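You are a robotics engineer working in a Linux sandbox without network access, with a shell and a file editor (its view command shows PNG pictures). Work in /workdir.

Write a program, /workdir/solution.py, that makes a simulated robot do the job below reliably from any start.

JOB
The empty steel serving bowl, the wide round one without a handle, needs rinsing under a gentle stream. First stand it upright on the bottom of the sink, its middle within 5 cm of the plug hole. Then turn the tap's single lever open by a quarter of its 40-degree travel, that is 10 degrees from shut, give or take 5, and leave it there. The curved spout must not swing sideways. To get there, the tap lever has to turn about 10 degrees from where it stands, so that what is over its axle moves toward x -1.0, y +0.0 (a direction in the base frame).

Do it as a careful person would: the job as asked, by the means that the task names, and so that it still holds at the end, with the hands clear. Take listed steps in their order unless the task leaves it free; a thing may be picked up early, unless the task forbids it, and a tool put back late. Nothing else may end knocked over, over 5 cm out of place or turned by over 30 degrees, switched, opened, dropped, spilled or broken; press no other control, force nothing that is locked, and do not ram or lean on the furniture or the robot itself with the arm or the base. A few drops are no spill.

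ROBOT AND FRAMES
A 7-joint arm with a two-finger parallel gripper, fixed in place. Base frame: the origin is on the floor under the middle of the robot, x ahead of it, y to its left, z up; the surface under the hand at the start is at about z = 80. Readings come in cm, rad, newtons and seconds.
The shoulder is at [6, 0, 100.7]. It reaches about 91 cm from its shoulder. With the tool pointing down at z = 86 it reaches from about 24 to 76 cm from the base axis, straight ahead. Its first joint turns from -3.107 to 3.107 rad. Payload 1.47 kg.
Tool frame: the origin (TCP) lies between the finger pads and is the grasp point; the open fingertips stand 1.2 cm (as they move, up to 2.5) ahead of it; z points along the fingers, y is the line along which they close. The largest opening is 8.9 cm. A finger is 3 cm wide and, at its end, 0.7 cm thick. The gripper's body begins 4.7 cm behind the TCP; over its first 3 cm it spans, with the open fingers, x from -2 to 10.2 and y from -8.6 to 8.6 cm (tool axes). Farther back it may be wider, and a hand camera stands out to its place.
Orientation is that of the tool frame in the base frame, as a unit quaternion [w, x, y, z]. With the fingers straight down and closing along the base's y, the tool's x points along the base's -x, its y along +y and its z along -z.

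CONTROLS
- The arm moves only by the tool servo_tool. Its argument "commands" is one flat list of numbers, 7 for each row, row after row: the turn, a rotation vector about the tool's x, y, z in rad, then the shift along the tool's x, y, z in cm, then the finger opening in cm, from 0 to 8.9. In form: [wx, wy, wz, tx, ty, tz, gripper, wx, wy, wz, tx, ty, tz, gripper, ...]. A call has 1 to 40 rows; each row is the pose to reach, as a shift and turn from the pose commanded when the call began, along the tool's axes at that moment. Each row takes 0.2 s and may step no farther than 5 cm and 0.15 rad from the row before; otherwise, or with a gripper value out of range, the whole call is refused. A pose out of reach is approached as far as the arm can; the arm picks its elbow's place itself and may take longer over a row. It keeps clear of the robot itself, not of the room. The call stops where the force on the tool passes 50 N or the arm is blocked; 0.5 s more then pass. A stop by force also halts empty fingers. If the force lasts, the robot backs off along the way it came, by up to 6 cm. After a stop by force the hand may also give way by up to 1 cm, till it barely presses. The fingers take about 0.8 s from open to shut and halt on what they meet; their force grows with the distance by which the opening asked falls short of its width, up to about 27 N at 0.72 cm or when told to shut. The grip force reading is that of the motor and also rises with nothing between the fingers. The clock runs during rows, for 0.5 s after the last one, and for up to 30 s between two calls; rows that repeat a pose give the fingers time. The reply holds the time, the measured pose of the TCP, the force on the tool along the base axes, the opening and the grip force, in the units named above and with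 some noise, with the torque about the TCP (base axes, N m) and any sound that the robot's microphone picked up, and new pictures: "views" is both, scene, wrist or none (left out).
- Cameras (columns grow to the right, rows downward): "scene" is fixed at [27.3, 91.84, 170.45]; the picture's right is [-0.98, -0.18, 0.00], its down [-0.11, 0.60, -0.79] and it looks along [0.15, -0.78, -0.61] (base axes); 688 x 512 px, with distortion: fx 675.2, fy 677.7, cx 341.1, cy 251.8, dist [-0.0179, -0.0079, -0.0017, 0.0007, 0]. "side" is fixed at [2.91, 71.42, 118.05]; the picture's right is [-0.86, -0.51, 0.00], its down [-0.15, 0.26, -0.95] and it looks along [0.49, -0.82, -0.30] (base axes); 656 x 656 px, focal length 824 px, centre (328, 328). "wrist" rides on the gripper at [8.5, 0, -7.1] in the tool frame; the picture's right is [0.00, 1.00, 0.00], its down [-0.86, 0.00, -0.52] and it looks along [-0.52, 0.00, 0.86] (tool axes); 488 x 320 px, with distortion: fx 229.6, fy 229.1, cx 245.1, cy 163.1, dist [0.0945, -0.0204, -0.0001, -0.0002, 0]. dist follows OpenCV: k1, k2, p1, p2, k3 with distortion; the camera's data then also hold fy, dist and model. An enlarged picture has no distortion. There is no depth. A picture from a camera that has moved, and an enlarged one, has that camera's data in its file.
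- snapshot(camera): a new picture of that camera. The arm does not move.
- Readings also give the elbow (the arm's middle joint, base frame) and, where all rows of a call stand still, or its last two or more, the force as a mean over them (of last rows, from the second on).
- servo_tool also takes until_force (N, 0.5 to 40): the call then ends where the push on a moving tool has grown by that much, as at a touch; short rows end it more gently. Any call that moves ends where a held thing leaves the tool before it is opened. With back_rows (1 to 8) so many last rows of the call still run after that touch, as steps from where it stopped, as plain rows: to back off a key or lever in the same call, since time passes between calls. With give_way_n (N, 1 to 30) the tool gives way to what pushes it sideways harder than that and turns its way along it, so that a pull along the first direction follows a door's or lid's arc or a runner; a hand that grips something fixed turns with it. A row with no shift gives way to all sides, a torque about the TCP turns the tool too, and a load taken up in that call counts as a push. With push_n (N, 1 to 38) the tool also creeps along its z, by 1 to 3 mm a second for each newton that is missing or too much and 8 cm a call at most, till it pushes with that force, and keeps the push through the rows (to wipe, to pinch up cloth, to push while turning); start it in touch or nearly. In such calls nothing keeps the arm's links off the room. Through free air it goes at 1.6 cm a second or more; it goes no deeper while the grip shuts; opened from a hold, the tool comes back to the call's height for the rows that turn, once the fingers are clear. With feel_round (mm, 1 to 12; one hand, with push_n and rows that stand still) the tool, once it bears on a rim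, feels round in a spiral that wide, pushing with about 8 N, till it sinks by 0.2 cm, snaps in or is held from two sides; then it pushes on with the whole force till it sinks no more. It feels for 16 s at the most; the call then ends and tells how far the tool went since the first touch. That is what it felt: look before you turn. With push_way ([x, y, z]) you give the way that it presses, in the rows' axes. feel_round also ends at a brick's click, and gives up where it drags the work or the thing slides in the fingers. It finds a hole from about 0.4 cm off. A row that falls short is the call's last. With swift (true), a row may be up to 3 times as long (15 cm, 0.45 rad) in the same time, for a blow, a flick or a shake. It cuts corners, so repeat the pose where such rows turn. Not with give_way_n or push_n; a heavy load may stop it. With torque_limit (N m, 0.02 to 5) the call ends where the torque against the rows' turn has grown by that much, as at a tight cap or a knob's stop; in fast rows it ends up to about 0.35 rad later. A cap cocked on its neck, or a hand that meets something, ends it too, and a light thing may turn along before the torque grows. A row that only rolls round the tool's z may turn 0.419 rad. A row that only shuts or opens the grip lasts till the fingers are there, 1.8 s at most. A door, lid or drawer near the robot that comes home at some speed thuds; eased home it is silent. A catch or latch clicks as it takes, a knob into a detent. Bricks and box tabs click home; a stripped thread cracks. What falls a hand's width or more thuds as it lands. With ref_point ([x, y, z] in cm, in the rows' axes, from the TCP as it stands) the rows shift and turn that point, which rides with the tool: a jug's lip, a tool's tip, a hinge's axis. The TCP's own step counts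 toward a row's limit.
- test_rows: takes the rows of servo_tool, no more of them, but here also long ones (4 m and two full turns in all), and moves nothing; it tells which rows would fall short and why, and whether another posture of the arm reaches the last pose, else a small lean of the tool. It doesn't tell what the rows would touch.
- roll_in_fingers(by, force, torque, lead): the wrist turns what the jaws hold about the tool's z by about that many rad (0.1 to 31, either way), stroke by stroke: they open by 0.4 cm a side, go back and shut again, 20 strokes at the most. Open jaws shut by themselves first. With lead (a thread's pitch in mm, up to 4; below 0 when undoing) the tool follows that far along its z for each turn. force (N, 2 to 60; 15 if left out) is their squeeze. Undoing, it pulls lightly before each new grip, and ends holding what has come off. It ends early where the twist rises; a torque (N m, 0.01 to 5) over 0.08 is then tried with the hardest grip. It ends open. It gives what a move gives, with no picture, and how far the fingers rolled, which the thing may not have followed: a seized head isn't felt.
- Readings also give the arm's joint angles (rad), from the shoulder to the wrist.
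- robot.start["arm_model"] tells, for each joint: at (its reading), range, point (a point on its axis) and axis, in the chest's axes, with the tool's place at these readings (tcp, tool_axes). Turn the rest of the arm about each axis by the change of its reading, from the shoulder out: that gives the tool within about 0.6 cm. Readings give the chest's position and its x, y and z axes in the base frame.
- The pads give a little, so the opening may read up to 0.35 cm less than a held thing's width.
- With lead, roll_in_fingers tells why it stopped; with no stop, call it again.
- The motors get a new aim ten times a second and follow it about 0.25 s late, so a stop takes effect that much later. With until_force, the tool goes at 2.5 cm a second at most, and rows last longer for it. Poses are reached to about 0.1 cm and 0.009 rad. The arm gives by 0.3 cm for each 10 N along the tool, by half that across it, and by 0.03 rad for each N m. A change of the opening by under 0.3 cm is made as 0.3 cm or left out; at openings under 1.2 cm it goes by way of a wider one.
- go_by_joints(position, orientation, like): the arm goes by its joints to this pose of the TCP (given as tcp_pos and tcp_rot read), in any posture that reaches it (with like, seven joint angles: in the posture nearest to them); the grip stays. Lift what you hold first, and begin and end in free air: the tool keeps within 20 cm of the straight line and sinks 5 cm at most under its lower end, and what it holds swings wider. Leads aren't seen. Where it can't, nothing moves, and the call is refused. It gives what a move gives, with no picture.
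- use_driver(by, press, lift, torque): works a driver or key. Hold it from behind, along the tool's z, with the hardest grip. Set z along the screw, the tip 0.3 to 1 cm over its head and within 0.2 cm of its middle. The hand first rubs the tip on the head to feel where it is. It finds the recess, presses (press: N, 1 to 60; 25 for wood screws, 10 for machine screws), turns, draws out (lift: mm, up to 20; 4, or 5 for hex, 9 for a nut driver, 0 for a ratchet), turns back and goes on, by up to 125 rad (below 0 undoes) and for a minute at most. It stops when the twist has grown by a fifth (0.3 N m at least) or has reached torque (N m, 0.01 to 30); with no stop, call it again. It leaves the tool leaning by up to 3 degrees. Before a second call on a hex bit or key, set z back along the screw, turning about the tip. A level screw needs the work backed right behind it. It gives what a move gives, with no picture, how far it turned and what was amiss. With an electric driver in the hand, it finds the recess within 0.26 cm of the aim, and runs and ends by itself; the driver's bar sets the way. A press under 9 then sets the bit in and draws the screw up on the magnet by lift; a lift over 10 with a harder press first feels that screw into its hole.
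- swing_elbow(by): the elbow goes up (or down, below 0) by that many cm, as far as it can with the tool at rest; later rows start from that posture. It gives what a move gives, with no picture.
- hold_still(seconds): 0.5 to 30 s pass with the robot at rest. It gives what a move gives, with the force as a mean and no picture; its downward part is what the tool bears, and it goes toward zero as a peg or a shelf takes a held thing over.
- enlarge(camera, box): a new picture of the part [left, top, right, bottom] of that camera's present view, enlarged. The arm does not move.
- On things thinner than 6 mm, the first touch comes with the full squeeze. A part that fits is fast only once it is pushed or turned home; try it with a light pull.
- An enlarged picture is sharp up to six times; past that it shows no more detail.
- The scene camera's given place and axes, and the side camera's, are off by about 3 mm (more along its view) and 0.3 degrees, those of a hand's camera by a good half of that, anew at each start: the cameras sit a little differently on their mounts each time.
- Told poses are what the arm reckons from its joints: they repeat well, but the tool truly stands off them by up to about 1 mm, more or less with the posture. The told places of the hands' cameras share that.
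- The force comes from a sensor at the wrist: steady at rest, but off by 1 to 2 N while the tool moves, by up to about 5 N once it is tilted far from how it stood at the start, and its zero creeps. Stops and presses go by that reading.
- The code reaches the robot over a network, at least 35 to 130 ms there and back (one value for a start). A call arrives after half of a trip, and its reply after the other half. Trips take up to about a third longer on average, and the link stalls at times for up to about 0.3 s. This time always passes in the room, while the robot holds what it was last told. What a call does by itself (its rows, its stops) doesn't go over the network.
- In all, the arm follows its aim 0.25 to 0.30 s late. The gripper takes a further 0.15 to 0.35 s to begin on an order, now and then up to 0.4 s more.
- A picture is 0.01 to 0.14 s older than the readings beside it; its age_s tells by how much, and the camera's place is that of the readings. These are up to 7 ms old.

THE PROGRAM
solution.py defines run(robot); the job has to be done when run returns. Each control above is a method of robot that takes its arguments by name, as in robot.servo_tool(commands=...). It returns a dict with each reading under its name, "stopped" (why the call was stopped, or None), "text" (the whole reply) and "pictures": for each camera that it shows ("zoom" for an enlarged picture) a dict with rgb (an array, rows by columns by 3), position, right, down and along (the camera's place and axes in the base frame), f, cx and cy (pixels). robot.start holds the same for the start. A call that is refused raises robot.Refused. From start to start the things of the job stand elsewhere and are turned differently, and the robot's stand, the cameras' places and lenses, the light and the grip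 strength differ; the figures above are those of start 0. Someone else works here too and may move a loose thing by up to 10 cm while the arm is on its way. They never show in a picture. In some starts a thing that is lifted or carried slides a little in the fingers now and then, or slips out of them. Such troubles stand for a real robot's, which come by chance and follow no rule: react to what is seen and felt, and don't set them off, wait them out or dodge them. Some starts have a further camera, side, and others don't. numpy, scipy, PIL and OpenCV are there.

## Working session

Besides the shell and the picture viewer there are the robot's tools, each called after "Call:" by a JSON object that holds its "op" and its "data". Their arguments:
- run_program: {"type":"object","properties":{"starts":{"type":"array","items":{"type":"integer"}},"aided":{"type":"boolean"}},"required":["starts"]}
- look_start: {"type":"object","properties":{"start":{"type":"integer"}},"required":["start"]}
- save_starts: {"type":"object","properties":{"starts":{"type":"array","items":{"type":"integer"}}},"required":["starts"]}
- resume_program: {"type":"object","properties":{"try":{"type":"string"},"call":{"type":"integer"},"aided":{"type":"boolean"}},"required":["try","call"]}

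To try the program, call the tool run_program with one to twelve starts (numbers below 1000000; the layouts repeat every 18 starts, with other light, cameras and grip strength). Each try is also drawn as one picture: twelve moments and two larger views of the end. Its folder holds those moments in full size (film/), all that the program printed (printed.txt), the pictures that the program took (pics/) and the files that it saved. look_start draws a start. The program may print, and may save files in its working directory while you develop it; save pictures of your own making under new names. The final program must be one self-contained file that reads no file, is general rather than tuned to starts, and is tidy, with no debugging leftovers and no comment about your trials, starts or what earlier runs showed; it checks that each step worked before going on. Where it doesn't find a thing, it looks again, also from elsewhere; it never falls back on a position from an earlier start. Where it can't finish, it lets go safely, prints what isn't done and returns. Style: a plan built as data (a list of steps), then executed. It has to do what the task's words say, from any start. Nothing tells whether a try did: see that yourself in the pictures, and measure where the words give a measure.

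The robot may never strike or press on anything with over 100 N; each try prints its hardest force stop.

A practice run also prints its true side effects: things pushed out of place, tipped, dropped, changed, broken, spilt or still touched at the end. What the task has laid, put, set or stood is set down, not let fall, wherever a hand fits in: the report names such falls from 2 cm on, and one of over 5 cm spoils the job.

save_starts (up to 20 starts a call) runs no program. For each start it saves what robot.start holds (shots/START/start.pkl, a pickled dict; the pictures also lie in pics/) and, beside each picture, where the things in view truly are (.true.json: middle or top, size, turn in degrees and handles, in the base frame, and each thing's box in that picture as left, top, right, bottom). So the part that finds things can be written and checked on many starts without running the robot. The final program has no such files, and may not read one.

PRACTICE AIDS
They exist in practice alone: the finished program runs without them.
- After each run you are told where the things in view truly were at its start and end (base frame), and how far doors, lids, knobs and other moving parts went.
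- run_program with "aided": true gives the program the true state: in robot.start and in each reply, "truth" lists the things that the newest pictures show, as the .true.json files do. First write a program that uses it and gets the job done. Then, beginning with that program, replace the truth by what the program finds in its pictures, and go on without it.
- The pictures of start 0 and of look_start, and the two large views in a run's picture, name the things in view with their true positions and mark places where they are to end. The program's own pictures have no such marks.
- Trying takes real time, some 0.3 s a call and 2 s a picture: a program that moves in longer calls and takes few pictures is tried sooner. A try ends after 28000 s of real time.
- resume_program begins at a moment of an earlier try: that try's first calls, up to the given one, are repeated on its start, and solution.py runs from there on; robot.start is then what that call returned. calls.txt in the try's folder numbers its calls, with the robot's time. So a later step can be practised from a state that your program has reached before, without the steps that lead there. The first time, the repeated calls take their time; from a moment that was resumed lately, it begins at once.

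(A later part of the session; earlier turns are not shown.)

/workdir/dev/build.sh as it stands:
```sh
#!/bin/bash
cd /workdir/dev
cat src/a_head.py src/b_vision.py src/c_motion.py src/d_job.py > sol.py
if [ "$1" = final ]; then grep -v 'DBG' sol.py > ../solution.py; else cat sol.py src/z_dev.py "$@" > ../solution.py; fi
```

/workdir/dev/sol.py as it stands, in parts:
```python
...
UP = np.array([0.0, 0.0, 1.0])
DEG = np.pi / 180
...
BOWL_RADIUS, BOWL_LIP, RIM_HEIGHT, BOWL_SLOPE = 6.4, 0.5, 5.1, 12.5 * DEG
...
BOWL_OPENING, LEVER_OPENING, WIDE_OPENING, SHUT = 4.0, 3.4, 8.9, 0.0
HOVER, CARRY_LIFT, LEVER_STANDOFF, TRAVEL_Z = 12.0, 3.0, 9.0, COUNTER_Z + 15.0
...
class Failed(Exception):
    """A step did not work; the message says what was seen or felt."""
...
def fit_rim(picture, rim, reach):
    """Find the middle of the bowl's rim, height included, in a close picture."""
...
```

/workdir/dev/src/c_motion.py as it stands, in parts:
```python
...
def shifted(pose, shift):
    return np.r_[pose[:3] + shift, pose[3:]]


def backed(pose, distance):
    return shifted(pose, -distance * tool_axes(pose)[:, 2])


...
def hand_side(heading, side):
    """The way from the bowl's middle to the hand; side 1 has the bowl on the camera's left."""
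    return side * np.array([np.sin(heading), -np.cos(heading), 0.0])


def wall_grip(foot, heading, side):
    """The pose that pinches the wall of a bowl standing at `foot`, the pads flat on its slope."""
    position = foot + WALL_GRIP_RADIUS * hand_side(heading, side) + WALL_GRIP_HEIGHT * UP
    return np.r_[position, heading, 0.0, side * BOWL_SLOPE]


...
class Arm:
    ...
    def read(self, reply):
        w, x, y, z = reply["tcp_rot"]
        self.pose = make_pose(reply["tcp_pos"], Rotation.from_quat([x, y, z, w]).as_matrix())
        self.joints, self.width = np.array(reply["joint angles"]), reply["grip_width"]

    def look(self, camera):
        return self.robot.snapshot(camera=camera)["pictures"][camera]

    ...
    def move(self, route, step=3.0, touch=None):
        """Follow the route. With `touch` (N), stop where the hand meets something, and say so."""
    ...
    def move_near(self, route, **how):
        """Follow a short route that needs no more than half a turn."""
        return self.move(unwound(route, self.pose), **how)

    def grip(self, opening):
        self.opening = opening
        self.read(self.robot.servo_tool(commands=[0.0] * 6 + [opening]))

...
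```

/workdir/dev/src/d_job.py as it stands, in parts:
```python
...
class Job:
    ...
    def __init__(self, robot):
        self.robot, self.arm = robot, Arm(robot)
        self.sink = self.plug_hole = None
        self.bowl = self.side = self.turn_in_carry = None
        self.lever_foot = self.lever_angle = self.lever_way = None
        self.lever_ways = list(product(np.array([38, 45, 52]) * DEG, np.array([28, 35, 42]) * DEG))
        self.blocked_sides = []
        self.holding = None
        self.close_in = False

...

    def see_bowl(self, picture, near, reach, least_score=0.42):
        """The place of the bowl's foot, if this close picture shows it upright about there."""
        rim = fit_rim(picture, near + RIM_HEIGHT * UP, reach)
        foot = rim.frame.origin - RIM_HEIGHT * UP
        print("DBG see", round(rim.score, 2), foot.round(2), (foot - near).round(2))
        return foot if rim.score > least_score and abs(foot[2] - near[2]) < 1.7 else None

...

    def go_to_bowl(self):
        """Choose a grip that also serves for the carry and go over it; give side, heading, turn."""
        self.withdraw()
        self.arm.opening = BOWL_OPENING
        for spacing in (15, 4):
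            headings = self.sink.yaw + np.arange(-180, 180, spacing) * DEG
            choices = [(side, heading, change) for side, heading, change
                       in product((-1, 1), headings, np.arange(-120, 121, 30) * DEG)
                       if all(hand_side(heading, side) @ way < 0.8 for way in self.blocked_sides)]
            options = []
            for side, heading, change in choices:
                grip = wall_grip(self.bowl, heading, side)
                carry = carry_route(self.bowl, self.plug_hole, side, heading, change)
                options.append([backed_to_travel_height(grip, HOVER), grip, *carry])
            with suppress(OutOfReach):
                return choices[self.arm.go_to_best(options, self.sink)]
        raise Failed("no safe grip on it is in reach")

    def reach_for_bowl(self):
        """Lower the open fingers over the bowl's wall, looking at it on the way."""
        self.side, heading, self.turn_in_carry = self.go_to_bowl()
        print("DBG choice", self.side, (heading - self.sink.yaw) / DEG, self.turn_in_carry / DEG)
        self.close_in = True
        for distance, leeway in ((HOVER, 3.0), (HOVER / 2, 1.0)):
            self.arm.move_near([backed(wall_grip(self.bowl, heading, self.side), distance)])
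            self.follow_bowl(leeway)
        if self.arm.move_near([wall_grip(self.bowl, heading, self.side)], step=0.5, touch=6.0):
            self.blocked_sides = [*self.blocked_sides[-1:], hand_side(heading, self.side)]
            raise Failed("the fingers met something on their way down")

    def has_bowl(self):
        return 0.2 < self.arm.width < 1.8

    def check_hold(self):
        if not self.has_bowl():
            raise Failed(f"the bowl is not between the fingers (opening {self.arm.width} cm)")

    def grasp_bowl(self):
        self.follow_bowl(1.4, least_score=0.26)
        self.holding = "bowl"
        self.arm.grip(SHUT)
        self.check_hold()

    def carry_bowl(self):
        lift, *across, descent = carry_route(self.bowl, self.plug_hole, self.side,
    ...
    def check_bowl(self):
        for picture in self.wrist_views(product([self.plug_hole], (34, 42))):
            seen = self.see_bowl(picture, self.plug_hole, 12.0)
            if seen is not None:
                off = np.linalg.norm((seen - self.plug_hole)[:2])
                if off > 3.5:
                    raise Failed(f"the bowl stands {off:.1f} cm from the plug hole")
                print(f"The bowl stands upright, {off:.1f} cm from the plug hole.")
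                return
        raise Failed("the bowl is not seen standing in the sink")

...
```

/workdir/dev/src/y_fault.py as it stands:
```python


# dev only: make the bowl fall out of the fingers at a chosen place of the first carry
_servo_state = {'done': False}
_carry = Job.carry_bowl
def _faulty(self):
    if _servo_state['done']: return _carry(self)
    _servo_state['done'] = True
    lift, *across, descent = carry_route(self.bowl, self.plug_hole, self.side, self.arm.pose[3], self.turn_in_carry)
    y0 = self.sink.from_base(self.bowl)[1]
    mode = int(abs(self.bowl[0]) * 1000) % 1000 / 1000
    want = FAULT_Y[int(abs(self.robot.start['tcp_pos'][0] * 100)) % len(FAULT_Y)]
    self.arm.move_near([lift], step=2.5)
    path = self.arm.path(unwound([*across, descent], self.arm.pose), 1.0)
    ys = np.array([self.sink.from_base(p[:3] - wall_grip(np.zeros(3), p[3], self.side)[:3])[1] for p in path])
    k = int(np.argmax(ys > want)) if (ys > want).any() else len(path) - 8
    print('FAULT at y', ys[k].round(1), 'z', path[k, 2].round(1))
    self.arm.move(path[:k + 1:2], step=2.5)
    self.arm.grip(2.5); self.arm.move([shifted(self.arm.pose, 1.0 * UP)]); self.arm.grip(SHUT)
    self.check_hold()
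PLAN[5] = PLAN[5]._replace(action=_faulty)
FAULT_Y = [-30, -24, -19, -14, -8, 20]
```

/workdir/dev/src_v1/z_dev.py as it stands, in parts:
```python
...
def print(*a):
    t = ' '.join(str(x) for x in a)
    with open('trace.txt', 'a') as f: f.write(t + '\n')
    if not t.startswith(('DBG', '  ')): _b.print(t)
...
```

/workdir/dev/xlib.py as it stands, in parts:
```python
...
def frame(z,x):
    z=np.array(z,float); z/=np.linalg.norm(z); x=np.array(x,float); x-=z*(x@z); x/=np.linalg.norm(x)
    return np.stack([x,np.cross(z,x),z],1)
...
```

```bash
cd /workdir/runs && for s in 0 15 10; do echo == $s; sed -n '/FAULT/,$p' 007_start$s/trace.txt | grep -E 'DBG|Could|TRUE' | head -30 | cut -c1-260; done; echo; sed -n '/FAULT/,$p' 007_start1/trace.txt | head -40 | cut -c1-240
```

```text
== 0
Could not carry the bowl into the sink: the bowl is not between the fingers (opening 0.0 cm).
   21 TRUE [(' bowl', [48.2, 2.3, 65.7], 0), ('lever', [72.8, 2.1, 87.2], 0.0)]
   22 TRUE [(' bowl', [48.2, 2.3, 65.7], 0), ('lever', [72.8, 2.1, 87.2], 0.0)]
DBG rims [(0.31, array([48.5, 31. , 85.1])), (0.64, array([48.4,  2.2, 68.1])), (0.36, array([70.7, 32.4, 85.1])), (0.46, array([48.1,  1.9, 68.1]))]
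DBG choice -1 -135.0 -90.0
   26 TRUE [(' bowl', [48.2, 2.3, 65.7], 0), ('lever', [72.8, 2.1, 87.2], 0.0)]
DBG see 0.6 [48.17  2.41 62.9 ] [-0.27  0.2  -0.1 ]
   28 TRUE [(' bowl', [48.2, 2.3, 65.7], 0), ('lever', [72.8, 2.1, 87.2], 0.0)]
DBG see 0.55 [48.16  2.31 62.9 ] [-0.01 -0.1  -0.1 ]
   30 TRUE [(' bowl', [48.2, 2.3, 65.7], 0), ('lever', [72.8, 2.1, 87.2], 0.0)]
DBG see 0.35 [43.19  2.45 61.4 ] [-4.98  0.13 -1.6 ]
Could not grasp the bowl: the bowl is no longer where it was seen.
   32 TRUE [(' bowl', [48.2, 2.3, 65.7], 0), ('lever', [72.8, 2.1, 87.2], 0.0)]
   33 TRUE [(' bowl', [48.2, 2.3, 65.7], 0), ('lever', [72.8, 2.1, 87.2], 0.0)]
DBG rims [(0.24, array([ 41.7, -17.6,  85.1])), (0.53, array([48.1,  2.2, 68.1])), (0.36, array([70.7, 32.4, 85.1])), (0.46, array([48.1,  1.9, 68.1]))]
DBG choice -1 -135.0 -90.0
   37 TRUE [(' bowl', [48.2, 2.3, 65.7], 0), ('lever', [72.8, 2.1, 87.2], 0.0)]
DBG see 0.58 [48.06  2.31 62.75] [-0.09  0.11 -0.25]
   39 TRUE [(' bowl', [48.2, 2.3, 65.7], 0), ('lever', [72.8, 2.1, 87.2], 0.0)]
DBG see 0.55 [48.24  2.31 62.9 ] [ 0.19 -0.   -0.1 ]
   41 TRUE [(' bowl', [48.2, 2.3, 65.7], 0), ('lever', [72.8, 2.1, 87.2], 0.0)]
DBG see 0.35 [43.16  2.06 61.4 ] [-5.08 -0.25 -1.6 ]
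Could not grasp the bowl: the bowl is no longer where it was seen.
   43 TRUE [(' bowl', [48.2, 2.3, 65.7], 0), ('lever', [72.8, 2.1, 87.2], 0.0)]
   44 TRUE [(' bowl', [48.2, 2.3, 65.7], 0), ('lever', [72.8, 2.1, 87.2], 0.0)]
DBG rims [(0.25, array([ 42. , -20.3,  85.1])), (0.53, array([48.1,  2.2, 68.1])), (0.36, array([70.7, 32.4, 85.1])), (0.46, array([48.1,  1.9, 68.1]))]
DBG choice -1 -135.0 -90.0
   48 TRUE [(' bowl', [48.2, 2.3, 65.7], 0), ('lever', [72.8, 2.1, 87.2], 0.0)]
DBG see 0.61 [48.17  2.41 62.9 ] [ 0.02  0.2  -0.1 ]
   50 TRUE [(' bowl', [48.2, 2.3, 65.7], 0), ('lever', [72.8, 2.1, 87.2], 0.0)]
== 15
Could not carry the bowl into the sink: the bowl is not between the fingers (opening 0.0 cm).
   21 TRUE [(' bowl', [48.9, 9.3, 65.7], 0), ('lever', [72.8, 12.1, 87.2], 0.0)]
   22 TRUE [(' bowl', [48.9, 9.3, 65.7], 0), ('lever', [72.8, 12.1, 87.2], 0.0)]
DBG rims [(0.34, array([48.6, 41.6, 85.1])), (0.7, array([49.1,  8.9, 68.1])), (0.37, array([ 72.4, -22.4,  85.1])), (0.45, array([49.1,  9.5, 68.1]))]
DBG choice 1 -135.0 0.0
   26 TRUE [(' bowl', [48.9, 9.3, 65.7], 0), ('lever', [72.8, 12.1, 87.2], 0.0)]
DBG see 0.44 [49.12  9.63 63.3 ] [-0.01  0.72  0.3 ]
   28 TRUE [(' bowl', [48.9, 9.3, 65.7], 0), ('lever', [72.8, 12.1, 87.2], 0.0)]
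DBG see 0.45 [49.12  9.67 63.4 ] [0.   0.03 0.4 ]
   30 TRUE [(' bowl', [48.9, 9.3, 65.7], 0), ('lever', [72.8, 12.1, 87.2], 0.0)]
DBG see 0.24 [49.3  9.7 63.4] [0.18 0.03 0.4 ]
Could not grasp the bowl: the bowl is no longer where it was seen.
   32 TRUE [(' bowl', [48.9, 9.3, 65.7], 0), ('lever', [72.8, 12.1, 87.2], 0.0)]
   33 TRUE [(' bowl', [48.9, 9.3, 65.7], 0), ('lever', [72.8, 12.1, 87.2], 0.0)]
DBG rims [(0.25, array([ 42.7, -26.5,  85.1])), (0.53, array([49.4,  9.2, 68.1])), (0.36, array([71.7, 43.6, 85.1])), (0.44, array([49.1,  9.5, 68.1]))]
DBG choice 1 -135.0 0.0
   37 TRUE [(' bowl', [48.9, 9.3, 65.7], 0), ('lever', [72.8, 12.1, 87.2], 0.0)]
DBG see 0.44 [49.12  9.64 63.3 ] [-0.31  0.43  0.3 ]
   39 TRUE [(' bowl', [48.9, 9.3, 65.7], 0), ('lever', [72.8, 12.1, 87.2], 0.0)]
DBG see 0.44 [49.02  9.68 63.4 ] [-0.1   0.04  0.4 ]
   41 TRUE [(' bowl', [48.9, 9.3, 65.7], 0), ('lever', [72.8, 12.1, 87.2], 0.0)]
DBG see 0.25 [49.2  9.7 63.4] [0.18 0.02 0.4 ]
Could not grasp the bowl: the bowl is no longer where it was seen.
   43 TRUE [(' bowl', [48.9, 9.3, 65.7], 0), ('lever', [72.8, 12.1, 87.2], 0.0)]
   44 TRUE [(' bowl', [48.9, 9.3, 65.7], 0), ('lever', [72.8, 12.1, 87.2], 0.0)]
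DBG rims [(0.28, array([ 42.4, -26.5,  85.1])), (0.55, array([49.4,  9.2, 68.1])), (0.36, array([25.2, -6.5, 85.1])), (0.45, array([49.1,  9.5, 68.1]))]
DBG choice 1 -135.0 0.0
   48 TRUE [(' bowl', [48.9, 9.3, 65.7], 0), ('lever', [72.8, 12.1, 87.2], 0.0)]
DBG see 0.44 [49.12  9.64 63.3 ] [-0.31  0.43  0.3 ]
   50 TRUE [(' bowl', [48.9, 9.3, 65.7], 0), ('lever', [72.8, 12.1, 87.2], 0.0)]
== 10
Could not carry the bowl into the sink: the bowl is not between the fingers (opening 0.0 cm).
   21 TRUE [(' bowl', [48.3, -1.2, 65.7], 0), ('lever', [77.8, 2.1, 87.2], 0.0)]
   22 TRUE [(' bowl', [48.3, -1.2, 65.7], 0), ('lever', [77.8, 2.1, 87.2], 0.0)]
DBG rims [(0.25, array([55.2, 37.6, 85.1])), (0.6, array([48.3, -1.1, 68.1])), (0.38, array([ 62.1, -20.3,  85.1])), (0.47, array([48. , -1.1, 68.1]))]
DBG choice 1 -165.0 29.999999999999996
   26 TRUE [(' bowl', [48.3, -1.2, 65.7], 0), ('lever', [77.8, 2.1, 87.2], 0.0)]
DBG see 0.53 [48.39 -1.13 63.  ] [0.1 0.  0. ]
   28 TRUE [(' bowl', [48.3, -1.2, 65.7], 0), ('lever', [77.8, 2.1, 87.2], 0.0)]
DBG see 0.49 [48.39 -1.13 63.  ] [0. 0. 0.]
   30 TRUE [(' bowl', [48.3, -1.2, 65.7], 0), ('lever', [77.8, 2.1, 87.2], 0.0)]
DBG see 0.25 [48.49 -1.13 63.  ] [0.1 0.  0. ]
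Could not grasp the bowl: the bowl is no longer where it was seen.
   32 TRUE [(' bowl', [48.3, -1.2, 65.7], 0), ('lever', [77.8, 2.1, 87.2], 0.0)]
   33 TRUE [(' bowl', [48.3, -1.2, 65.7], 0), ('lever', [77.8, 2.1, 87.2], 0.0)]
DBG rims [(0.24, array([ 24. , -31.7,  85.1])), (0.46, array([48.3, -1.1, 68.1])), (0.31, array([ 35.1, -26.3,  85.1])), (0.25, array([47.1, -0.5, 68.1]))]
   36 TRUE [(' bowl', [48.3, -1.2, 65.7], 0), ('lever', [77.8, 2.1, 87.2], 0.0)]
   37 TRUE [(' bowl', [48.3, -1.2, 65.7], 0), ('lever', [77.8, 2.1, 87.2], 0.0)]
DBG rims [(0.32, array([ 38.7, -46.7,  85.1])), (0.69, array([48.3, -1.1, 68.1])), (0.3, array([ 35.4, -54.5,  85.1])), (0.47, array([48. , -1.1, 68.1]))]
DBG choice 1 -165.0 29.999999999999996
   41 TRUE [(' bowl', [48.3, -1.2, 65.7], 0), ('lever', [77.8, 2.1, 87.2], 0.0)]
DBG see 0.5 [48.29 -1.13 63.  ] [0. 0. 0.]
   43 TRUE [(' bowl', [48.3, -1.2, 65.7], 0), ('lever', [77.8, 2.1, 87.2], 0.0)]
DBG see 0.5 [48.29 -1.13 63.  ] [0. 0. 0.]
   45 TRUE [(' bowl', [48.3, -1.2, 65.7], 0), ('lever', [77.8, 2.1, 87.2], 0.0)]
DBG see 0.19 [49.31 -3.12 62.6 ] [ 1.02 -1.99 -0.4 ]
Could not grasp the bowl: the bowl is no longer where it was seen.
   47 TRUE [(' bowl', [48.3, -1.2, 65.7], 0), ('lever', [77.8, 2.1, 87.2], 0.0)]
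   48 TRUE [(' bowl', [48.3, -1.2, 65.7], 0), ('lever', [77.8, 2.1, 87.2], 0.0)]
DBG rims [(0.24, array([ 47.4, -17. ,  85.1])), (0.5, array([48.3, -1.4, 68.1])), (0.31, array([ 76.5, -24.5,  85.1])), (0.25, array([47.4, -0.5, 68.1]))]
   51 TRUE [(' bowl', [48.3, -1.2, 65.7], 0), ('lever', [77.8, 2.1, 87.2], 0.0)]

FAULT at y -29.7 z 86.6
   24 servo 7 t 26.5 [35.79, -17.89, 86.6] F [-0.1, 0.0, -1.1] T [-0.04, -0.04, -0.01] w 0.81 28.1 q [-0.4, -0.1, -0.2, 2.5, 0.1, 1.0, -0.9]  
   25 servo 1 t 27.7 [35.83, -17.93, 86.6] F [-0.1, -1.0, 0.1] T [0.03, -0.06, -0.01] w 2.49 0.8 q [-0.4, -0.1, -0.2, 2.5, 0.1, 1.0, -0.9]  
   26 servo 1 t 28.6 [35.76, -17.92, 87.61] F [-0.2, -0.6, -0.1] T [0.03, -0.05, -0.01] w 2.49 0.2 q [-0.4, -0.2, -0.2, 2.5, 0.1, 1.0, -0.9]  
   27 servo 1 t 30.0 [35.78, -17.94, 87.65] F [0.1, -0.4, 0.7] T [0.15, -0.06, -0.03] w 0.92 28.4 q [-0.4, -0.2, -0.2, 2.5, 0.1, 1.0, -0.9]  
   28 servo 19 t 31.3 [35.82, -18.08, 87.41] F [-0.5, -1.8, 2.0] T [0.13, 0.0, 0.02] w 0.95 27.5 q [-0.4, -0.2, -0.2, 2.5, 0.1, 1.0, -0.9] stopped in row 4: the force on the tool changed by as much as was asked; the commanded pose now lies 
   29 servo 19 t 32.6 [35.87, -18.06, 87.25] F [0.1, -0.9, 1.8] T [0.13, -0.14, -0.07] w 0.95 28.4 q [-0.4, -0.1, -0.2, 2.5, 0.1, 1.0, -0.9] stopped in row 4: the force on the tool changed by as much as was asked; the commanded pose now lie
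   30 servo 19 t 33.9 [35.81, -18.08, 86.93] F [-0.2, -0.3, 1.1] T [0.08, -0.01, 0.01] w 0.95 27.8 q [-0.4, -0.1, -0.2, 2.5, 0.1, 1.0, -0.9] stopped in row 4: the force on the tool changed by as much as was asked; the commanded pose now lie
Could not set the bowl down: the bowl did not come to stand at the height of the surface.
   31 servo 1 t 34.7 [35.8, -17.95, 86.99] F [0.0, -0.7, 1.1] T [0.09, -0.01, 0.0] w 0.95 27.6 q [-0.4, -0.1, -0.2, 2.5, 0.1, 1.0, -0.9]  
   32 servo 5 t 36.3 [29.0, -30.08, 87.11] F [0.6, 0.7, 1.2] T [0.16, 0.0, -0.03] w 0.92 27.6 q [-0.5, -0.0, -0.4, 2.3, 0.1, 1.0, -1.2]  
   33 servo 16 t 38.2 [29.07, -30.01, 85.93] F [-0.2, 0.6, 1.4] T [0.28, 0.01, 0.0] w 1.01 27.6 q [-0.5, 0.0, -0.4, 2.3, 0.1, 1.0, -1.2] stopped in row 7: the force on the tool changed by as much as was asked; the commanded pose now lies on
   34 servo 1 t 39.6 [29.03, -30.06, 85.85] F [-0.1, 0.0, 0.0] T [0.0, -0.05, -0.01] w 4.0 0.1 q [-0.5, 0.0, -0.4, 2.3, 0.1, 1.0, -1.2]  
   35 servo 4 t 41.0 [29.43, -31.97, 95.08] F [0.3, 0.0, -0.2] T [0.01, 0.02, 0.0] w 4.0 0.1 q [-0.5, -0.1, -0.4, 2.1, 0.1, 1.3, -1.2]  
   36 TRUE [(' bowl', [27.8, -24.4, 82.7], 0), ('lever', [72.8, 12.1, 87.2], 0.0)]
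   37 TRUE [(' bowl', [27.8, -24.4, 82.7], 0), ('lever', [72.8, 12.1, 87.2], 0.0)]
DBG rims [(0.71, array([ 28. , -24.5,  85.1])), (0.07, array([37.8,  0.4, 68.1])), (0.65, array([ 28.6, -25.1,  85.1])), (0.2, array([53.1, 17.8, 68.1]))]
   39 servo 4 t 43.4 [32.12, -31.55, 95.32] F [0.0, -0.5, 0.2] T [0.06, -0.02, -0.01] w 4.0 0.1 q [-0.5, -0.0, -0.4, 2.1, 0.0, 1.3, -1.4]  
DBG choice -1 -150.0 -59.99999999999999
   40 servo 1 t 44.2 [32.1, -31.55, 95.32] F [0.1, -0.4, 0.0] T [0.05, 0.01, -0.01] w 4.0 0.0 q [-0.5, -0.0, -0.4, 2.1, 0.0, 1.3, -1.4]  
   41 TRUE [(' bowl', [27.8, -24.4, 82.7], 0), ('lever', [72.8, 12.1, 87.2], 0.0)]
DBG see 0.74 [ 27.86 -24.41  80.  ] [-0.1  0.1  0. ]
   42 servo 3 t 45.6 [31.25, -30.33, 89.39] F [0.1, -0.6, 0.0] T [0.08, 0.0, -0.01] w 4.0 0.0 q [-0.5, 0.0, -0.4, 2.2, 0.0, 1.1, -1.5]  
   43 TRUE [(' bowl', [27.8, -24.4, 82.7], 0), ('lever', [72.8, 12.1, 87.2], 0.0)]
DBG see 0.68 [ 27.92 -24.45  80.15] [ 0.06 -0.04  0.15]
   44 servo 12 t 48.9 [30.66, -29.25, 83.65] F [0.0, -0.5, 0.4] T [0.06, -0.02, -0.01] w 4.0 0.0 q [-0.5, 0.1, -0.4, 2.3, 0.1, 0.9, -1.5]  
   45 TRUE [(' bowl', [27.8, -24.4, 82.7], 0), ('lever', [72.8, 12.1, 87.2], 0.0)]
DBG see 0.44 [ 27.72 -24.4   79.85] [-0.2   0.05 -0.15]
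   46 servo 1 t 50.5 [30.73, -29.29, 83.83] F [-0.5, -0.6, 4.8] T [0.48, 0.27, 0.06] w 0.67 27.7 q [-0.5, 0.1, -0.4, 2.3, 0.1, 1.0, -1.5]  
   47 servo 2 t 51.6 [30.39, -29.19, 86.39] F [0.3, -0.5, -1.5] T [0.03, 0.02, -0.01] w 0.59 27.7 q [-0.5, 0.0, -0.4, 2.3, 0.0, 1.0, -1.4]  
   48 servo 18 t 55.8 [47.08, 9.69, 86.5] F [0.1, -0.3, -1.1] T [0.01, 0.01, -0.01] w 0.59 27.4 q [-0.1, -0.1, 0.2, 2.5, 0.3, 0.6, 0.4]  
   49 servo 8 t 58.0 [49.61, 13.85, 69.57] F [-0.3, 0.1, -1.0] T [-0.07, -0.03, -0.02] w 0.59 28.0 q [0.0, 0.5, 0.2, 2.4, 0.3, 0.1, 0.5]  
   50 servo 14 t 60.8 [49.59, 13.91, 67.05] F [-0.6, 0.8, -0.3] T [-0.04, -0.09, -0.01] w 0.59 27.8 q [0.0, 0.6, 0.3, 2.4, 0.3, 0.0, 0.5] stopped in row 11: the force on the tool changed by as much as was asked; the commanded pose now lies 
   51 servo 1 t 62.2 [49.6, 13.83, 67.04] F [-0.4, -0.5, 0.2] T [0.07, -0.07, -0.01] w 4.0 0.0 q [0.0, 0.6, 0.3, 2.4, 0.3, 0.1, 0.5]  
   52 servo 5 t 63.9 [48.22, 11.59, 78.8] F [0.2, 0.1, -0.1] T [-0.02, 0.0, 0.0] w 4.0 0.1 q [-0.0, 0.2, 0.3, 2.5, 0.3, 0.4, 0.5]  
   53 TRUE [(' bowl', [52.3, 18.3, 65.7], 0), ('lever', [72.8, 12.1, 87.2], 0.0)]
DBG see 0.69 [52.32 18.31 63.15] [-0.08 -0.41  0.15]
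The bowl stands upright, 0.4 cm from the plug hole.
   54 servo 6 t 66.0 [46.53, 8.47, 95.0] F [-0.1, -0.3, 0.2] T [0.03, -0.03, -0.01] w 4.0 0.0 q [-0.1, -0.3, 0.2, 2.4, 0.3, 0.9, 0.5]  
   56 servo 14 t 69.7 [31.55, -13.94, 101.91] F [-0.2, -0.3, -0.1] T [0.03, -0.07, -0.02] w 3.39 0.1 q [-0.5, -0.4, -0.3, 2.3, 0.3, 1.6, 0.7]  
```

```bash
cd /workdir/dev && python3 - <<'E'
p='src/d_job.py'; s=open(p).read()
old=s[s.index("    def see_bowl"):s.index("    def go_to_bowl")]
new='''    def see_bowl(self, picture, near, reach, least_score):
        """The place of the bowl's foot, if this close picture shows it upright about there."""
        rim = fit_rim(picture, near + RIM_HEIGHT * UP, reach)
        foot = rim.frame.origin - RIM_HEIGHT * UP
        print("DBG see", round(rim.score, 2), foot.round(2), (foot - near).round(2))
        return foot if rim.score > least_score and abs(foot[2] - near[2]) < 1.7 else None

    def follow_bowl(self, leeway):
        """Update the bowl's place; false if it is not seen within `leeway` of the old one."""
        seen = self.see_bowl(self.arm.look("wrist"), self.bowl, leeway + 0.5, 0.33)
        if seen is None or np.linalg.norm((seen - self.bowl)[:2]) > leeway:
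            return False
        self.bowl = np.r_[seen[:2], self.bowl[2]]
        return True

'''
s=s.replace(old,new)
old=s[s.index("    def reach_for_bowl"):s.index("    def has_bowl")]
new='''    def bowl_grip(self):
        return wall_grip(self.bowl, self.heading, self.side)

    def look_from(self, distance, leeway):
        self.arm.move_near([backed(self.bowl_grip(), distance)])
        if not self.follow_bowl(leeway):
            raise Failed("it is no longer where it was seen")

    def straddle_wall(self):
        self.look_from(HOVER / 2, 1.0)
        if self.arm.move_near([self.bowl_grip()], step=0.5, touch=6.0):
            self.blocked_sides = [*self.blocked_sides[-1:], hand_side(self.heading, self.side)]
            raise Failed("the fingers met something on their way down")

    def reach_for_bowl(self):
        """Lower the open fingers over the bowl's wall, looking at it on the way."""
        self.side, self.heading, self.turn_in_carry = self.go_to_bowl()
        print("DBG choice", self.side, (self.heading - self.sink.yaw) / DEG, self.turn_in_carry / DEG)
        self.close_in = True
        self.look_from(HOVER, 3.0)
        self.straddle_wall()
        if not self.follow_bowl(1.4):
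            self.straddle_wall()  # From so near little of the rim shows: ask the higher view.

'''
s=s.replace(old,new)
s=s.replace("        self.follow_bowl(1.4, least_score=0.26)\n","")
s=s.replace("self.bowl = self.side = self.turn_in_carry = None","self.bowl = self.side = self.heading = self.turn_in_carry = None")
s=s.replace("""self.side,
                                             self.arm.pose[3], self.turn_in_carry)""","""self.side,
                                             self.heading, self.turn_in_carry)""")
s=s.replace("self.see_bowl(picture, self.plug_hole, 12.0)","self.see_bowl(picture, self.plug_hole, 12.0, 0.42)")
open(p,'w').write(s)
p='src/y_fault.py'; s=open(p).read()
s=s.replace("self.arm.grip(2.5); self.arm.move([shifted(self.arm.pose, 1.0 * UP)]); self.arm.grip(SHUT)","self.arm.grip(4.0); self.arm.move([shifted(self.arm.pose, 2.0 * UP)]); self.arm.grip(SHUT)")
s=s.replace("    self.check_hold()\n","    self.check_hold()\n    raise Failed('fault')\n")
s=s.replace("FAULT_Y = [-30, -24, -19, -14, -8, 20]","FAULT_Y = [-23, -27, -21, -17, -8, 20]")
open(p,'w').write(s)
E
./build.sh src/y_fault.py
```

```text
(no output)
```

Call:
{"op": "run_program", "data": {"starts": [0,15,10,1,2,5,6,8,9,11,13,17], "aided": true}}

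```text
start 0: the program ran to its end; ended at 87 s after 65 calls; force stops 0; side effects: none; picture: runs/008_start0/film.png
truly, at the start (base frame, cm): steel serving bowl middle [42.9, -32.9, 82.7], turned 41.0 degrees; sink bowl inside top [49.3, 8.1, 63.0], turned -90.0 degrees; tap lever middle [72.8, 2.1, 87.2], turned to 0.0 degrees (shut 0.0, open 40.0); tap spout middle [65.0, 8.1, 107.2], turned to 0.0 degrees (shut 0.0, open 60.0); tea towel middle [39.8, -55.5, 80.3], its own corners [[22.7, -44.6, 80.1], [22.9, -45.1, 80.3], [23.6, -45.0, 80.4], [24.0, -44.9, 80.6]], 26% lying open
truly, at the end (base frame, cm): steel serving bowl middle [52.0, 8.1, 65.7], turned 159.0 degrees; sink bowl inside top [49.3, 8.1, 63.0], turned -90.0 degrees; tap lever middle [72.5, 2.1, 87.2], turned to 10.3 degrees (shut 0.0, open 40.0); tap spout middle [65.0, 8.1, 107.2], turned to -0.0 degrees (shut 0.0, open 60.0)
truly, parts that move: tap lever turns from 0 (shut) to 40 (open) degrees: 0 at the start, 0 to 10.3 on the way, 10.3 at the end; tap spout turns from 0 (shut) to 60 (open) degrees: 0 at the start, 0 to 0 on the way, -0 at the end; right sink unit sink cupboard door turns from 0 (shut) to 94 (open) degrees: 0 at the start, 0 to 0 on the way, 0 at the end
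Could not reach for the bowl: it is no longer where it was seen.
FAULT at y -1.5 z 76.2
Could not carry the bowl into the sink: the bowl is not between the fingers (opening 0.0 cm).
The bowl stands upright, 0.1 cm from the plug hole.
The lever stands 10.0 degrees open.
The bowl stands upright, 0.2 cm from the plug hole.
The job is done.

start 15: the program ran to its end; ended at 90 s after 59 calls; force stops 0; side effects: none; picture: runs/008_start15/film.png
truly, at the start (base frame, cm): steel serving bowl middle [25.2, -19.0, 82.7], turned -44.0 degrees; sink bowl inside top [49.3, 18.1, 63.0], turned -90.0 degrees; tap lever middle [72.8, 12.1, 87.2], turned to 0.0 degrees (shut 0.0, open 40.0); tap spout middle [65.0, 18.1, 107.2], turned to 0.0 degrees (shut 0.0, open 60.0)
truly, at the end (base frame, cm): steel serving bowl middle [51.9, 18.5, 65.7], turned 176.0 degrees; sink bowl inside top [49.3, 18.1, 63.0], turned -90.0 degrees; tap lever middle [72.4, 12.1, 87.1], turned to 10.6 degrees (shut 0.0, open 40.0); tap spout middle [65.0, 18.1, 107.2], turned to 0.0 degrees (shut 0.0, open 60.0)
truly, parts that move: tap lever turns from 0 (shut) to 40 (open) degrees: 0 at the start, 0 to 10.6 on the way, 10.6 at the end; tap spout turns from 0 (shut) to 60 (open) degrees: 0 at the start, 0 to 0 on the way, 0 at the end; sink unit cupboard door turns from 0 (shut) to 94 (open) degrees: 0 at the start, 0 to 0 on the way, 0 at the end; right sink unit sink cupboard door turns from 0 (shut) to 94 (open) degrees: 0 at the start, 0 to 0 on the way, 0 at the end
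FAULT at y -1.6 z 76.2
Could not carry the bowl into the sink: the bowl is not between the fingers (opening 0.0 cm).
The bowl stands upright, 0.4 cm from the plug hole.
The lever stands 10.5 degrees open.
The bowl stands upright, 0.4 cm from the plug hole.
The job is done.

start 10: the program ran to its end; ended at 79 s after 59 calls; force stops 0; side effects: none; picture: runs/008_start10/film.png
truly, at the start (base frame, cm): steel serving bowl middle [70.1, -32.4, 82.7], turned 29.0 degrees; sink bowl inside top [54.3, 8.1, 63.0], turned -90.0 degrees; tap lever middle [77.8, 2.1, 87.2], turned to 0.0 degrees (shut 0.0, open 40.0); tap spout middle [70.0, 8.1, 107.2], turned to 0.0 degrees (shut 0.0, open 60.0)
truly, at the end (base frame, cm): steel serving bowl middle [57.0, 8.0, 65.7], turned 26.0 degrees; sink bowl inside top [54.3, 8.1, 63.0], turned -90.0 degrees; tap lever middle [77.5, 2.1, 87.2], turned to 9.7 degrees (shut 0.0, open 40.0); tap spout middle [70.0, 8.1, 107.2], turned to -0.0 degrees (shut 0.0, open 60.0)
truly, parts that move: tap lever turns from 0 (shut) to 40 (open) degrees: 0 at the start, 0 to 9.7 on the way, 9.7 at the end; tap spout turns from 0 (shut) to 60 (open) degrees: 0 at the start, 0 to 0 on the way, -0 at the end; right sink unit sink cupboard door turns from 0 (shut) to 94 (open) degrees: 0 at the start, 0 to 0 on the way, 0 at the end; left sink unit sink cupboard door turns from 0 (shut) to 94 (open) degrees: 0 at the start, 0 to 0 on the way, 0 at the end
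FAULT at y -8.0 z 86.6
Could not carry the bowl into the sink: the bowl is not between the fingers (opening 0.0 cm).
The bowl stands upright, 0.1 cm from the plug hole.
The lever stands 9.5 degrees open.
The bowl stands upright, 0.3 cm from the plug hole.
The job is done.

start 1: the program ran to its end; ended at 75 s after 60 calls; force stops 0; side effects: serving bowl tipped; picture: runs/008_start1/film.png
truly, at the start (base frame, cm): steel serving bowl middle [26.3, -17.3, 82.7], turned -180.0 degrees; sink bowl inside top [49.3, 18.1, 63.0], turned -90.0 degrees; tap lever middle [72.8, 12.1, 87.2], turned to 0.0 degrees (shut 0.0, open 40.0); tap spout middle [65.0, 18.1, 107.2], turned to 0.0 degrees (shut 0.0, open 60.0); tea towel middle [39.8, -45.5, 80.3], its own corners [[22.7, -34.6, 80.1], [22.9, -35.1, 80.3], [23.6, -35.0, 80.4], [24.0, -34.9, 80.6]], 26% lying open; sponge middle [68.8, -41.6, 81.6]
truly, at the end (base frame, cm): steel serving bowl middle [41.7, 0.7, 68.2], turned -137.0 degrees; sink bowl inside top [49.3, 18.1, 63.0], turned -90.0 degrees; tap lever middle [72.8, 12.1, 87.2], turned to 0.0 degrees (shut 0.0, open 40.0); tap spout middle [65.0, 18.1, 107.2], turned to 0.0 degrees (shut 0.0, open 60.0); steel tumbler middle [25.5, 64.0, 84.7], turned -90.0 degrees; steel tumbler middle [38.0, 65.0, 84.7], turned -90.0 degrees
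truly, parts that move: tap lever turns from 0 (shut) to 40 (open) degrees: 0 at the start, 0 to 0 on the way, 0 at the end; tap spout turns from 0 (shut) to 60 (open) degrees: 0 at the start, 0 to 0 on the way, 0 at the end; sink unit cupboard door turns from 0 (shut) to 94 (open) degrees: 0 at the start, 0 to 0 on the way, 0 at the end
FAULT at y -22.3 z 86.6
Could not carry the bowl into the sink: the bowl is not between the fingers (opening 0.0 cm).
Could not find the bowl: no upright bowl is in view.
Could not find the bowl: no upright bowl is in view.
Not done: find the bowl; reach for the bowl; grasp the bowl; carry the bowl into the sink; set the bowl down; check the bowl's place; go to the lever; find the lever; turn the lever; measure the lever's angle; accept the lever's angle; clear the hand; check the bowl's place again.

start 2: the program ran to its end; ended at 75 s after 60 calls; force stops 0; side effects: serving bowl tipped; picture: runs/008_start2/film.png
truly, at the start (base frame, cm): steel serving bowl middle [30.7, -15.9, 82.7], turned 44.0 degrees; sink bowl inside top [54.3, 18.1, 63.0], turned -90.0 degrees; tap lever middle [77.8, 12.1, 87.2], turned to 0.0 degrees (shut 0.0, open 40.0); tap spout middle [70.0, 18.1, 107.2], turned to 0.0 degrees (shut 0.0, open 60.0); tea towel middle [44.8, -45.5, 80.3], its own corners [[27.7, -34.6, 80.1], [27.9, -35.1, 80.3], [28.6, -35.0, 80.4], [29.0, -34.9, 80.6]], 26% lying open
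truly, at the end (base frame, cm): 
truly, parts that move: tap lever turns from 0 (shut) to 40 (open) degrees: 0 at the start, 0 to 0 on the way, 0 at the end; tap spout turns from 0 (shut) to 60 (open) degrees: 0 at the start, 0 to 0 on the way, 0 at the end; sink unit cupboard door turns from 0 (shut) to 94 (open) degrees: 0 at the start, 0 to 0 on the way, 0 at the end
FAULT at y -20.6 z 86.6
Could not carry the bowl into the sink: the bowl is not between the fingers (opening 0.0 cm).
Could not find the bowl: no upright bowl is in view.
Could not find the bowl: no upright bowl is in view.
Not done: find the bowl; reach for the bowl; grasp the bowl; carry the bowl into the sink; set the bowl down; check the bowl's place; go to the lever; find the lever; turn the lever; measure the lever's angle; accept the lever's angle; clear the hand; check the bowl's place again.

start 5: the program ran to its end; ended at 82 s after 57 calls; force stops 0; side effects: none; picture: runs/008_start5/film.png
truly, at the start (base frame, cm): steel serving bowl middle [32.1, -25.7, 82.7], turned -58.0 degrees; sink bowl inside top [49.3, 8.1, 63.0], turned -90.0 degrees; tap lever middle [72.8, 2.1, 87.2], turned to 0.0 degrees (shut 0.0, open 40.0); tap spout middle [65.0, 8.1, 107.2], turned to 0.0 degrees (shut 0.0, open 60.0)
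truly, at the end (base frame, cm): steel serving bowl middle [51.9, 8.4, 65.7], turned -102.0 degrees; sink bowl inside top [49.3, 8.1, 63.0], turned -90.0 degrees; tap lever middle [72.4, 2.1, 87.1], turned to 10.8 degrees (shut 0.0, open 40.0); tap spout middle [65.0, 8.1, 107.2], turned to -0.0 degrees (shut 0.0, open 60.0); plug middle [72.2, 27.1, 81.6], turned -90.0 degrees
truly, parts that move: tap lever turns from 0 (shut) to 40 (open) degrees: 0 at the start, 0 to 10.8 on the way, 10.8 at the end; tap spout turns from 0 (shut) to 60 (open) degrees: 0 at the start, 0 to 0 on the way, -0 at the end; sink unit cupboard door turns from 0 (shut) to 94 (open) degrees: 0 at the start, 0 to 0 on the way, 0 at the end; right sink unit sink cupboard door turns from 0 (shut) to 94 (open) degrees: 0 at the start, 0 to 0 on the way, 0 at the end; left sink unit sink cupboard door turns from 0 (shut) to 94 (open) degrees: 0 at the start, 0 to 0 on the way, 0 at the end
FAULT at y -26.6 z 86.6
Could not carry the bowl into the sink: the bowl is not between the fingers (opening 0.0 cm).
The bowl stands upright, 0.6 cm from the plug hole.
The lever stands 11.5 degrees open.
The bowl stands upright, 0.7 cm from the plug hole.
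The job is done.

start 6: the program ran to its end; ended at 92 s after 69 calls; force stops 0; side effects: none; picture: runs/008_start6/film.png
truly, at the start (base frame, cm): steel serving bowl middle [28.8, -25.7, 82.7], turned 161.0 degrees; sink bowl inside top [49.3, 8.1, 63.0], turned -90.0 degrees; tap lever middle [72.8, 2.1, 87.2], turned to 0.0 degrees (shut 0.0, open 40.0); tap spout middle [65.0, 8.1, 107.2], turned to 0.0 degrees (shut 0.0, open 60.0); steel tumbler middle [25.5, 54.0, 84.7], turned -90.0 degrees; steel tumbler middle [38.0, 55.0, 84.7], turned -90.0 degrees
truly, at the end (base frame, cm): steel serving bowl middle [52.1, 7.4, 65.7], turned 161.0 degrees; sink bowl inside top [49.3, 8.1, 63.0], turned -90.0 degrees; tap lever middle [72.5, 2.1, 87.2], turned to 9.4 degrees (shut 0.0, open 40.0); tap spout middle [65.0, 8.1, 107.2], turned to -0.0 degrees (shut 0.0, open 60.0)
truly, parts that move: tap lever turns from 0 (shut) to 40 (open) degrees: 0 at the start, 0 to 9.4 on the way, 9.4 at the end; tap spout turns from 0 (shut) to 60 (open) degrees: 0 at the start, 0 to 0 on the way, -0 at the end; sink unit cupboard door turns from 0 (shut) to 94 (open) degrees: 0 at the start, 0 to 0 on the way, 0 at the end; right sink unit sink cupboard door turns from 0 (shut) to 94 (open) degrees: 0 at the start, 0 to 0 on the way, 0 at the end; left sink unit sink cupboard door turns from 0 (shut) to 94 (open) degrees: 0 at the start, 0 to 0 on the way, 0 at the end
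Could not reach for the bowl: it is no longer where it was seen.
FAULT at y -26.4 z 86.6
Could not carry the bowl into the sink: the bowl is not between the fingers (opening 0.0 cm).
The bowl stands upright, 0.3 cm from the plug hole.
The lever stands 10.0 degrees open.
The bowl stands upright, 0.5 cm from the plug hole.
The job is done.

start 8: the program ran to its end; ended at 80 s after 68 calls; force stops 0; side effects: none; picture: runs/008_start8/film.png
truly, at the start (base frame, cm): steel serving bowl middle [22.8, -47.2, 82.7], turned 35.0 degrees; sink bowl inside top [47.7, -22.0, 63.0], turned -135.0 degrees; tap lever middle [60.1, -42.9, 87.2], turned to 0.0 degrees (shut 0.0, open 40.0); tap spout middle [58.8, -33.1, 107.2], turned to 0.0 degrees (shut 0.0, open 60.0)
truly, at the end (base frame, cm): steel serving bowl middle [32.8, -27.0, 65.7], turned -24.0 degrees; sink bowl inside top [47.7, -22.0, 63.0], turned -135.0 degrees; tap lever middle [60.1, -42.9, 87.2], turned to 0.0 degrees (shut 0.0, open 40.0); tap spout middle [58.8, -33.1, 107.2], turned to 0.0 degrees (shut 0.0, open 60.0); steel tumbler middle [63.3, 27.2, 84.7], turned -135.0 degrees; steel tumbler middle [72.8, 19.1, 84.7], turned -135.0 degrees
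truly, parts that move: tap lever turns from 0 (shut) to 40 (open) degrees: 0 at the start, 0 to 0 on the way, 0 at the end; tap spout turns from 0 (shut) to 60 (open) degrees: 0 at the start, 0 to 0 on the way, 0 at the end
Could not reach for the bowl: it is no longer where it was seen.
FAULT at y -22.1 z 86.6
Could not carry the bowl into the sink: the bowl is not between the fingers (opening 0.0 cm).
Could not find the bowl: no upright bowl is in view.
Could not find the bowl: no upright bowl is in view.
Not done: find the bowl; reach for the bowl; grasp the bowl; carry the bowl into the sink; set the bowl down; check the bowl's place; go to the lever; find the lever; turn the lever; measure the lever's angle; accept the lever's angle; clear the hand; check the bowl's place again.

start 9: the program ran to its end; ended at 100 s after 61 calls; force stops 0; side effects: none; picture: runs/008_start9/film.png
truly, at the start (base frame, cm): steel serving bowl middle [36.5, -19.8, 82.7], turned 122.0 degrees; sink bowl inside top [49.3, 18.1, 63.0], turned -90.0 degrees; tap lever middle [72.8, 12.1, 87.2], turned to 0.0 degrees (shut 0.0, open 40.0); tap spout middle [65.0, 18.1, 107.2], turned to 0.0 degrees (shut 0.0, open 60.0)
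truly, at the end (base frame, cm): steel serving bowl middle [51.8, 18.3, 65.7], turned 66.0 degrees; sink bowl inside top [49.3, 18.1, 63.0], turned -90.0 degrees; tap lever middle [72.5, 12.1, 87.2], turned to 9.9 degrees (shut 0.0, open 40.0); tap spout middle [65.0, 18.1, 107.2], turned to 0.0 degrees (shut 0.0, open 60.0)
truly, parts that move: tap lever turns from 0 (shut) to 40 (open) degrees: 0 at the start, 0 to 9.9 on the way, 9.9 at the end; tap spout turns from 0 (shut) to 60 (open) degrees: 0 at the start, 0 to 0 on the way, 0 at the end
FAULT at y -1.6 z 76.2
Could not carry the bowl into the sink: the bowl is not between the fingers (opening 0.0 cm).
The bowl stands upright, 0.4 cm from the plug hole.
The lever stands 10.5 degrees open.
The bowl stands upright, 0.3 cm from the plug hole.
The job is done.

start 11: the program ran to its end; ended at 84 s after 70 calls; force stops 0; side effects: none; picture: runs/008_start11/film.png
truly, at the start (base frame, cm): steel serving bowl middle [7.9, -43.7, 82.7], turned 107.0 degrees; sink bowl inside top [44.1, -25.6, 63.0], turned -135.0 degrees; tap lever middle [56.6, -46.4, 87.2], turned to 0.0 degrees (shut 0.0, open 40.0); tap spout middle [55.3, -36.7, 107.2], turned to 0.0 degrees (shut 0.0, open 60.0)
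truly, at the end (base frame, cm): steel serving bowl middle [30.8, -33.2, 65.7], turned 124.0 degrees; sink bowl inside top [44.1, -25.6, 63.0], turned -135.0 degrees; tap lever middle [56.6, -46.4, 87.2], turned to 0.0 degrees (shut 0.0, open 40.0); tap spout middle [55.3, -36.7, 107.2], turned to 0.0 degrees (shut 0.0, open 60.0); steel tumbler middle [59.7, 23.7, 84.7], turned -135.0 degrees; steel tumbler middle [69.3, 15.6, 84.7], turned -135.0 degrees
truly, parts that move: tap lever turns from 0 (shut) to 40 (open) degrees: 0 at the start, 0 to 0 on the way, 0 at the end; tap spout turns from 0 (shut) to 60 (open) degrees: 0 at the start, 0 to 0 on the way, 0 at the end; sink unit cupboard door turns from 0 (shut) to 94 (open) degrees: 0 at the start, 0 to 0 on the way, 0 at the end
Could not reach for the bowl: it is no longer where it was seen.
FAULT at y -20.0 z 86.6
Could not carry the bowl into the sink: the bowl is not between the fingers (opening 0.0 cm).
Could not find the bowl: no upright bowl is in view.
Could not find the bowl: no upright bowl is in view.
Not done: find the bowl; reach for the bowl; grasp the bowl; carry the bowl into the sink; set the bowl down; check the bowl's place; go to the lever; find the lever; turn the lever; measure the lever's angle; accept the lever's angle; clear the hand; check the bowl's place again.

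start 13: the program ran to its end; ended at 96 s after 69 calls; force stops 0; side effects: none; picture: runs/008_start13/film.png
truly, at the start (base frame, cm): steel serving bowl middle [49.8, -23.6, 82.7], turned -139.0 degrees; sink bowl inside top [49.3, 13.1, 63.0], turned -90.0 degrees; tap lever middle [72.8, 7.1, 87.2], turned to 0.0 degrees (shut 0.0, open 40.0); tap spout middle [65.0, 13.1, 107.2], turned to 0.0 degrees (shut 0.0, open 60.0)
truly, at the end (base frame, cm): steel serving bowl middle [52.2, 12.6, 65.7], turned 117.0 degrees; sink bowl inside top [49.3, 13.1, 63.0], turned -90.0 degrees; tap lever middle [72.5, 7.1, 87.2], turned to 10.0 degrees (shut 0.0, open 40.0); tap spout middle [65.0, 13.1, 107.2], turned to 0.0 degrees (shut 0.0, open 60.0)
truly, parts that move: tap lever turns from 0 (shut) to 40 (open) degrees: 0 at the start, 0 to 10 on the way, 10 at the end; tap spout turns from 0 (shut) to 60 (open) degrees: 0 at the start, 0 to 0 on the way, 0 at the end; right sink unit sink cupboard door turns from 0 (shut) to 94 (open) degrees: 0 at the start, 0 to 0 on the way, 0 at the end
Could not reach for the bowl: it is no longer where it was seen.
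FAULT at y -16.5 z 86.6
Could not carry the bowl into the sink: the bowl is not between the fingers (opening 0.0 cm).
The bowl stands upright, 0.3 cm from the plug hole.
The lever stands 10.0 degrees open.
The bowl stands upright, 0.5 cm from the plug hole.
The job is done.

start 17: the program ran to its end; ended at 92 s after 60 calls; force stops 0; side effects: none; picture: runs/008_start17/film.png
truly, at the start (base frame, cm): steel serving bowl middle [68.6, -20.8, 82.7], turned -33.0 degrees; sink bowl inside top [49.3, 18.1, 63.0], turned -90.0 degrees; tap lever middle [72.8, 12.1, 87.2], turned to 0.0 degrees (shut 0.0, open 40.0); tap spout middle [65.0, 18.1, 107.2], turned to 0.0 degrees (shut 0.0, open 60.0)
truly, at the end (base frame, cm): steel serving bowl middle [52.3, 18.2, 65.7], turned -112.0 degrees; sink bowl inside top [49.3, 18.1, 63.0], turned -90.0 degrees; tap lever middle [72.5, 12.1, 87.2], turned to 9.0 degrees (shut 0.0, open 40.0); tap spout middle [65.0, 18.1, 107.2], turned to -0.0 degrees (shut 0.0, open 60.0)
truly, parts that move: tap lever turns from 0 (shut) to 40 (open) degrees: 0 at the start, 0 to 9 on the way, 9 at the end; tap spout turns from 0 (shut) to 60 (open) degrees: 0 at the start, 0 to 0 on the way, -0 at the end; left sink unit sink cupboard door turns from 0 (shut) to 94 (open) degrees: 0 at the start, 0 to 0 on the way, 0 at the end; right sink unit sink cupboard door turns from 0 (shut) to 94 (open) degrees: 0 at the start, 0 to 0 on the way, 0 at the end
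FAULT at y -16.7 z 86.6
Could not carry the bowl into the sink: the bowl is not between the fingers (opening 0.0 cm).
The bowl stands upright, 0.3 cm from the plug hole.
The lever stands 8.5 degrees open.
The bowl stands upright, 0.3 cm from the plug hole.
The job is done.
```

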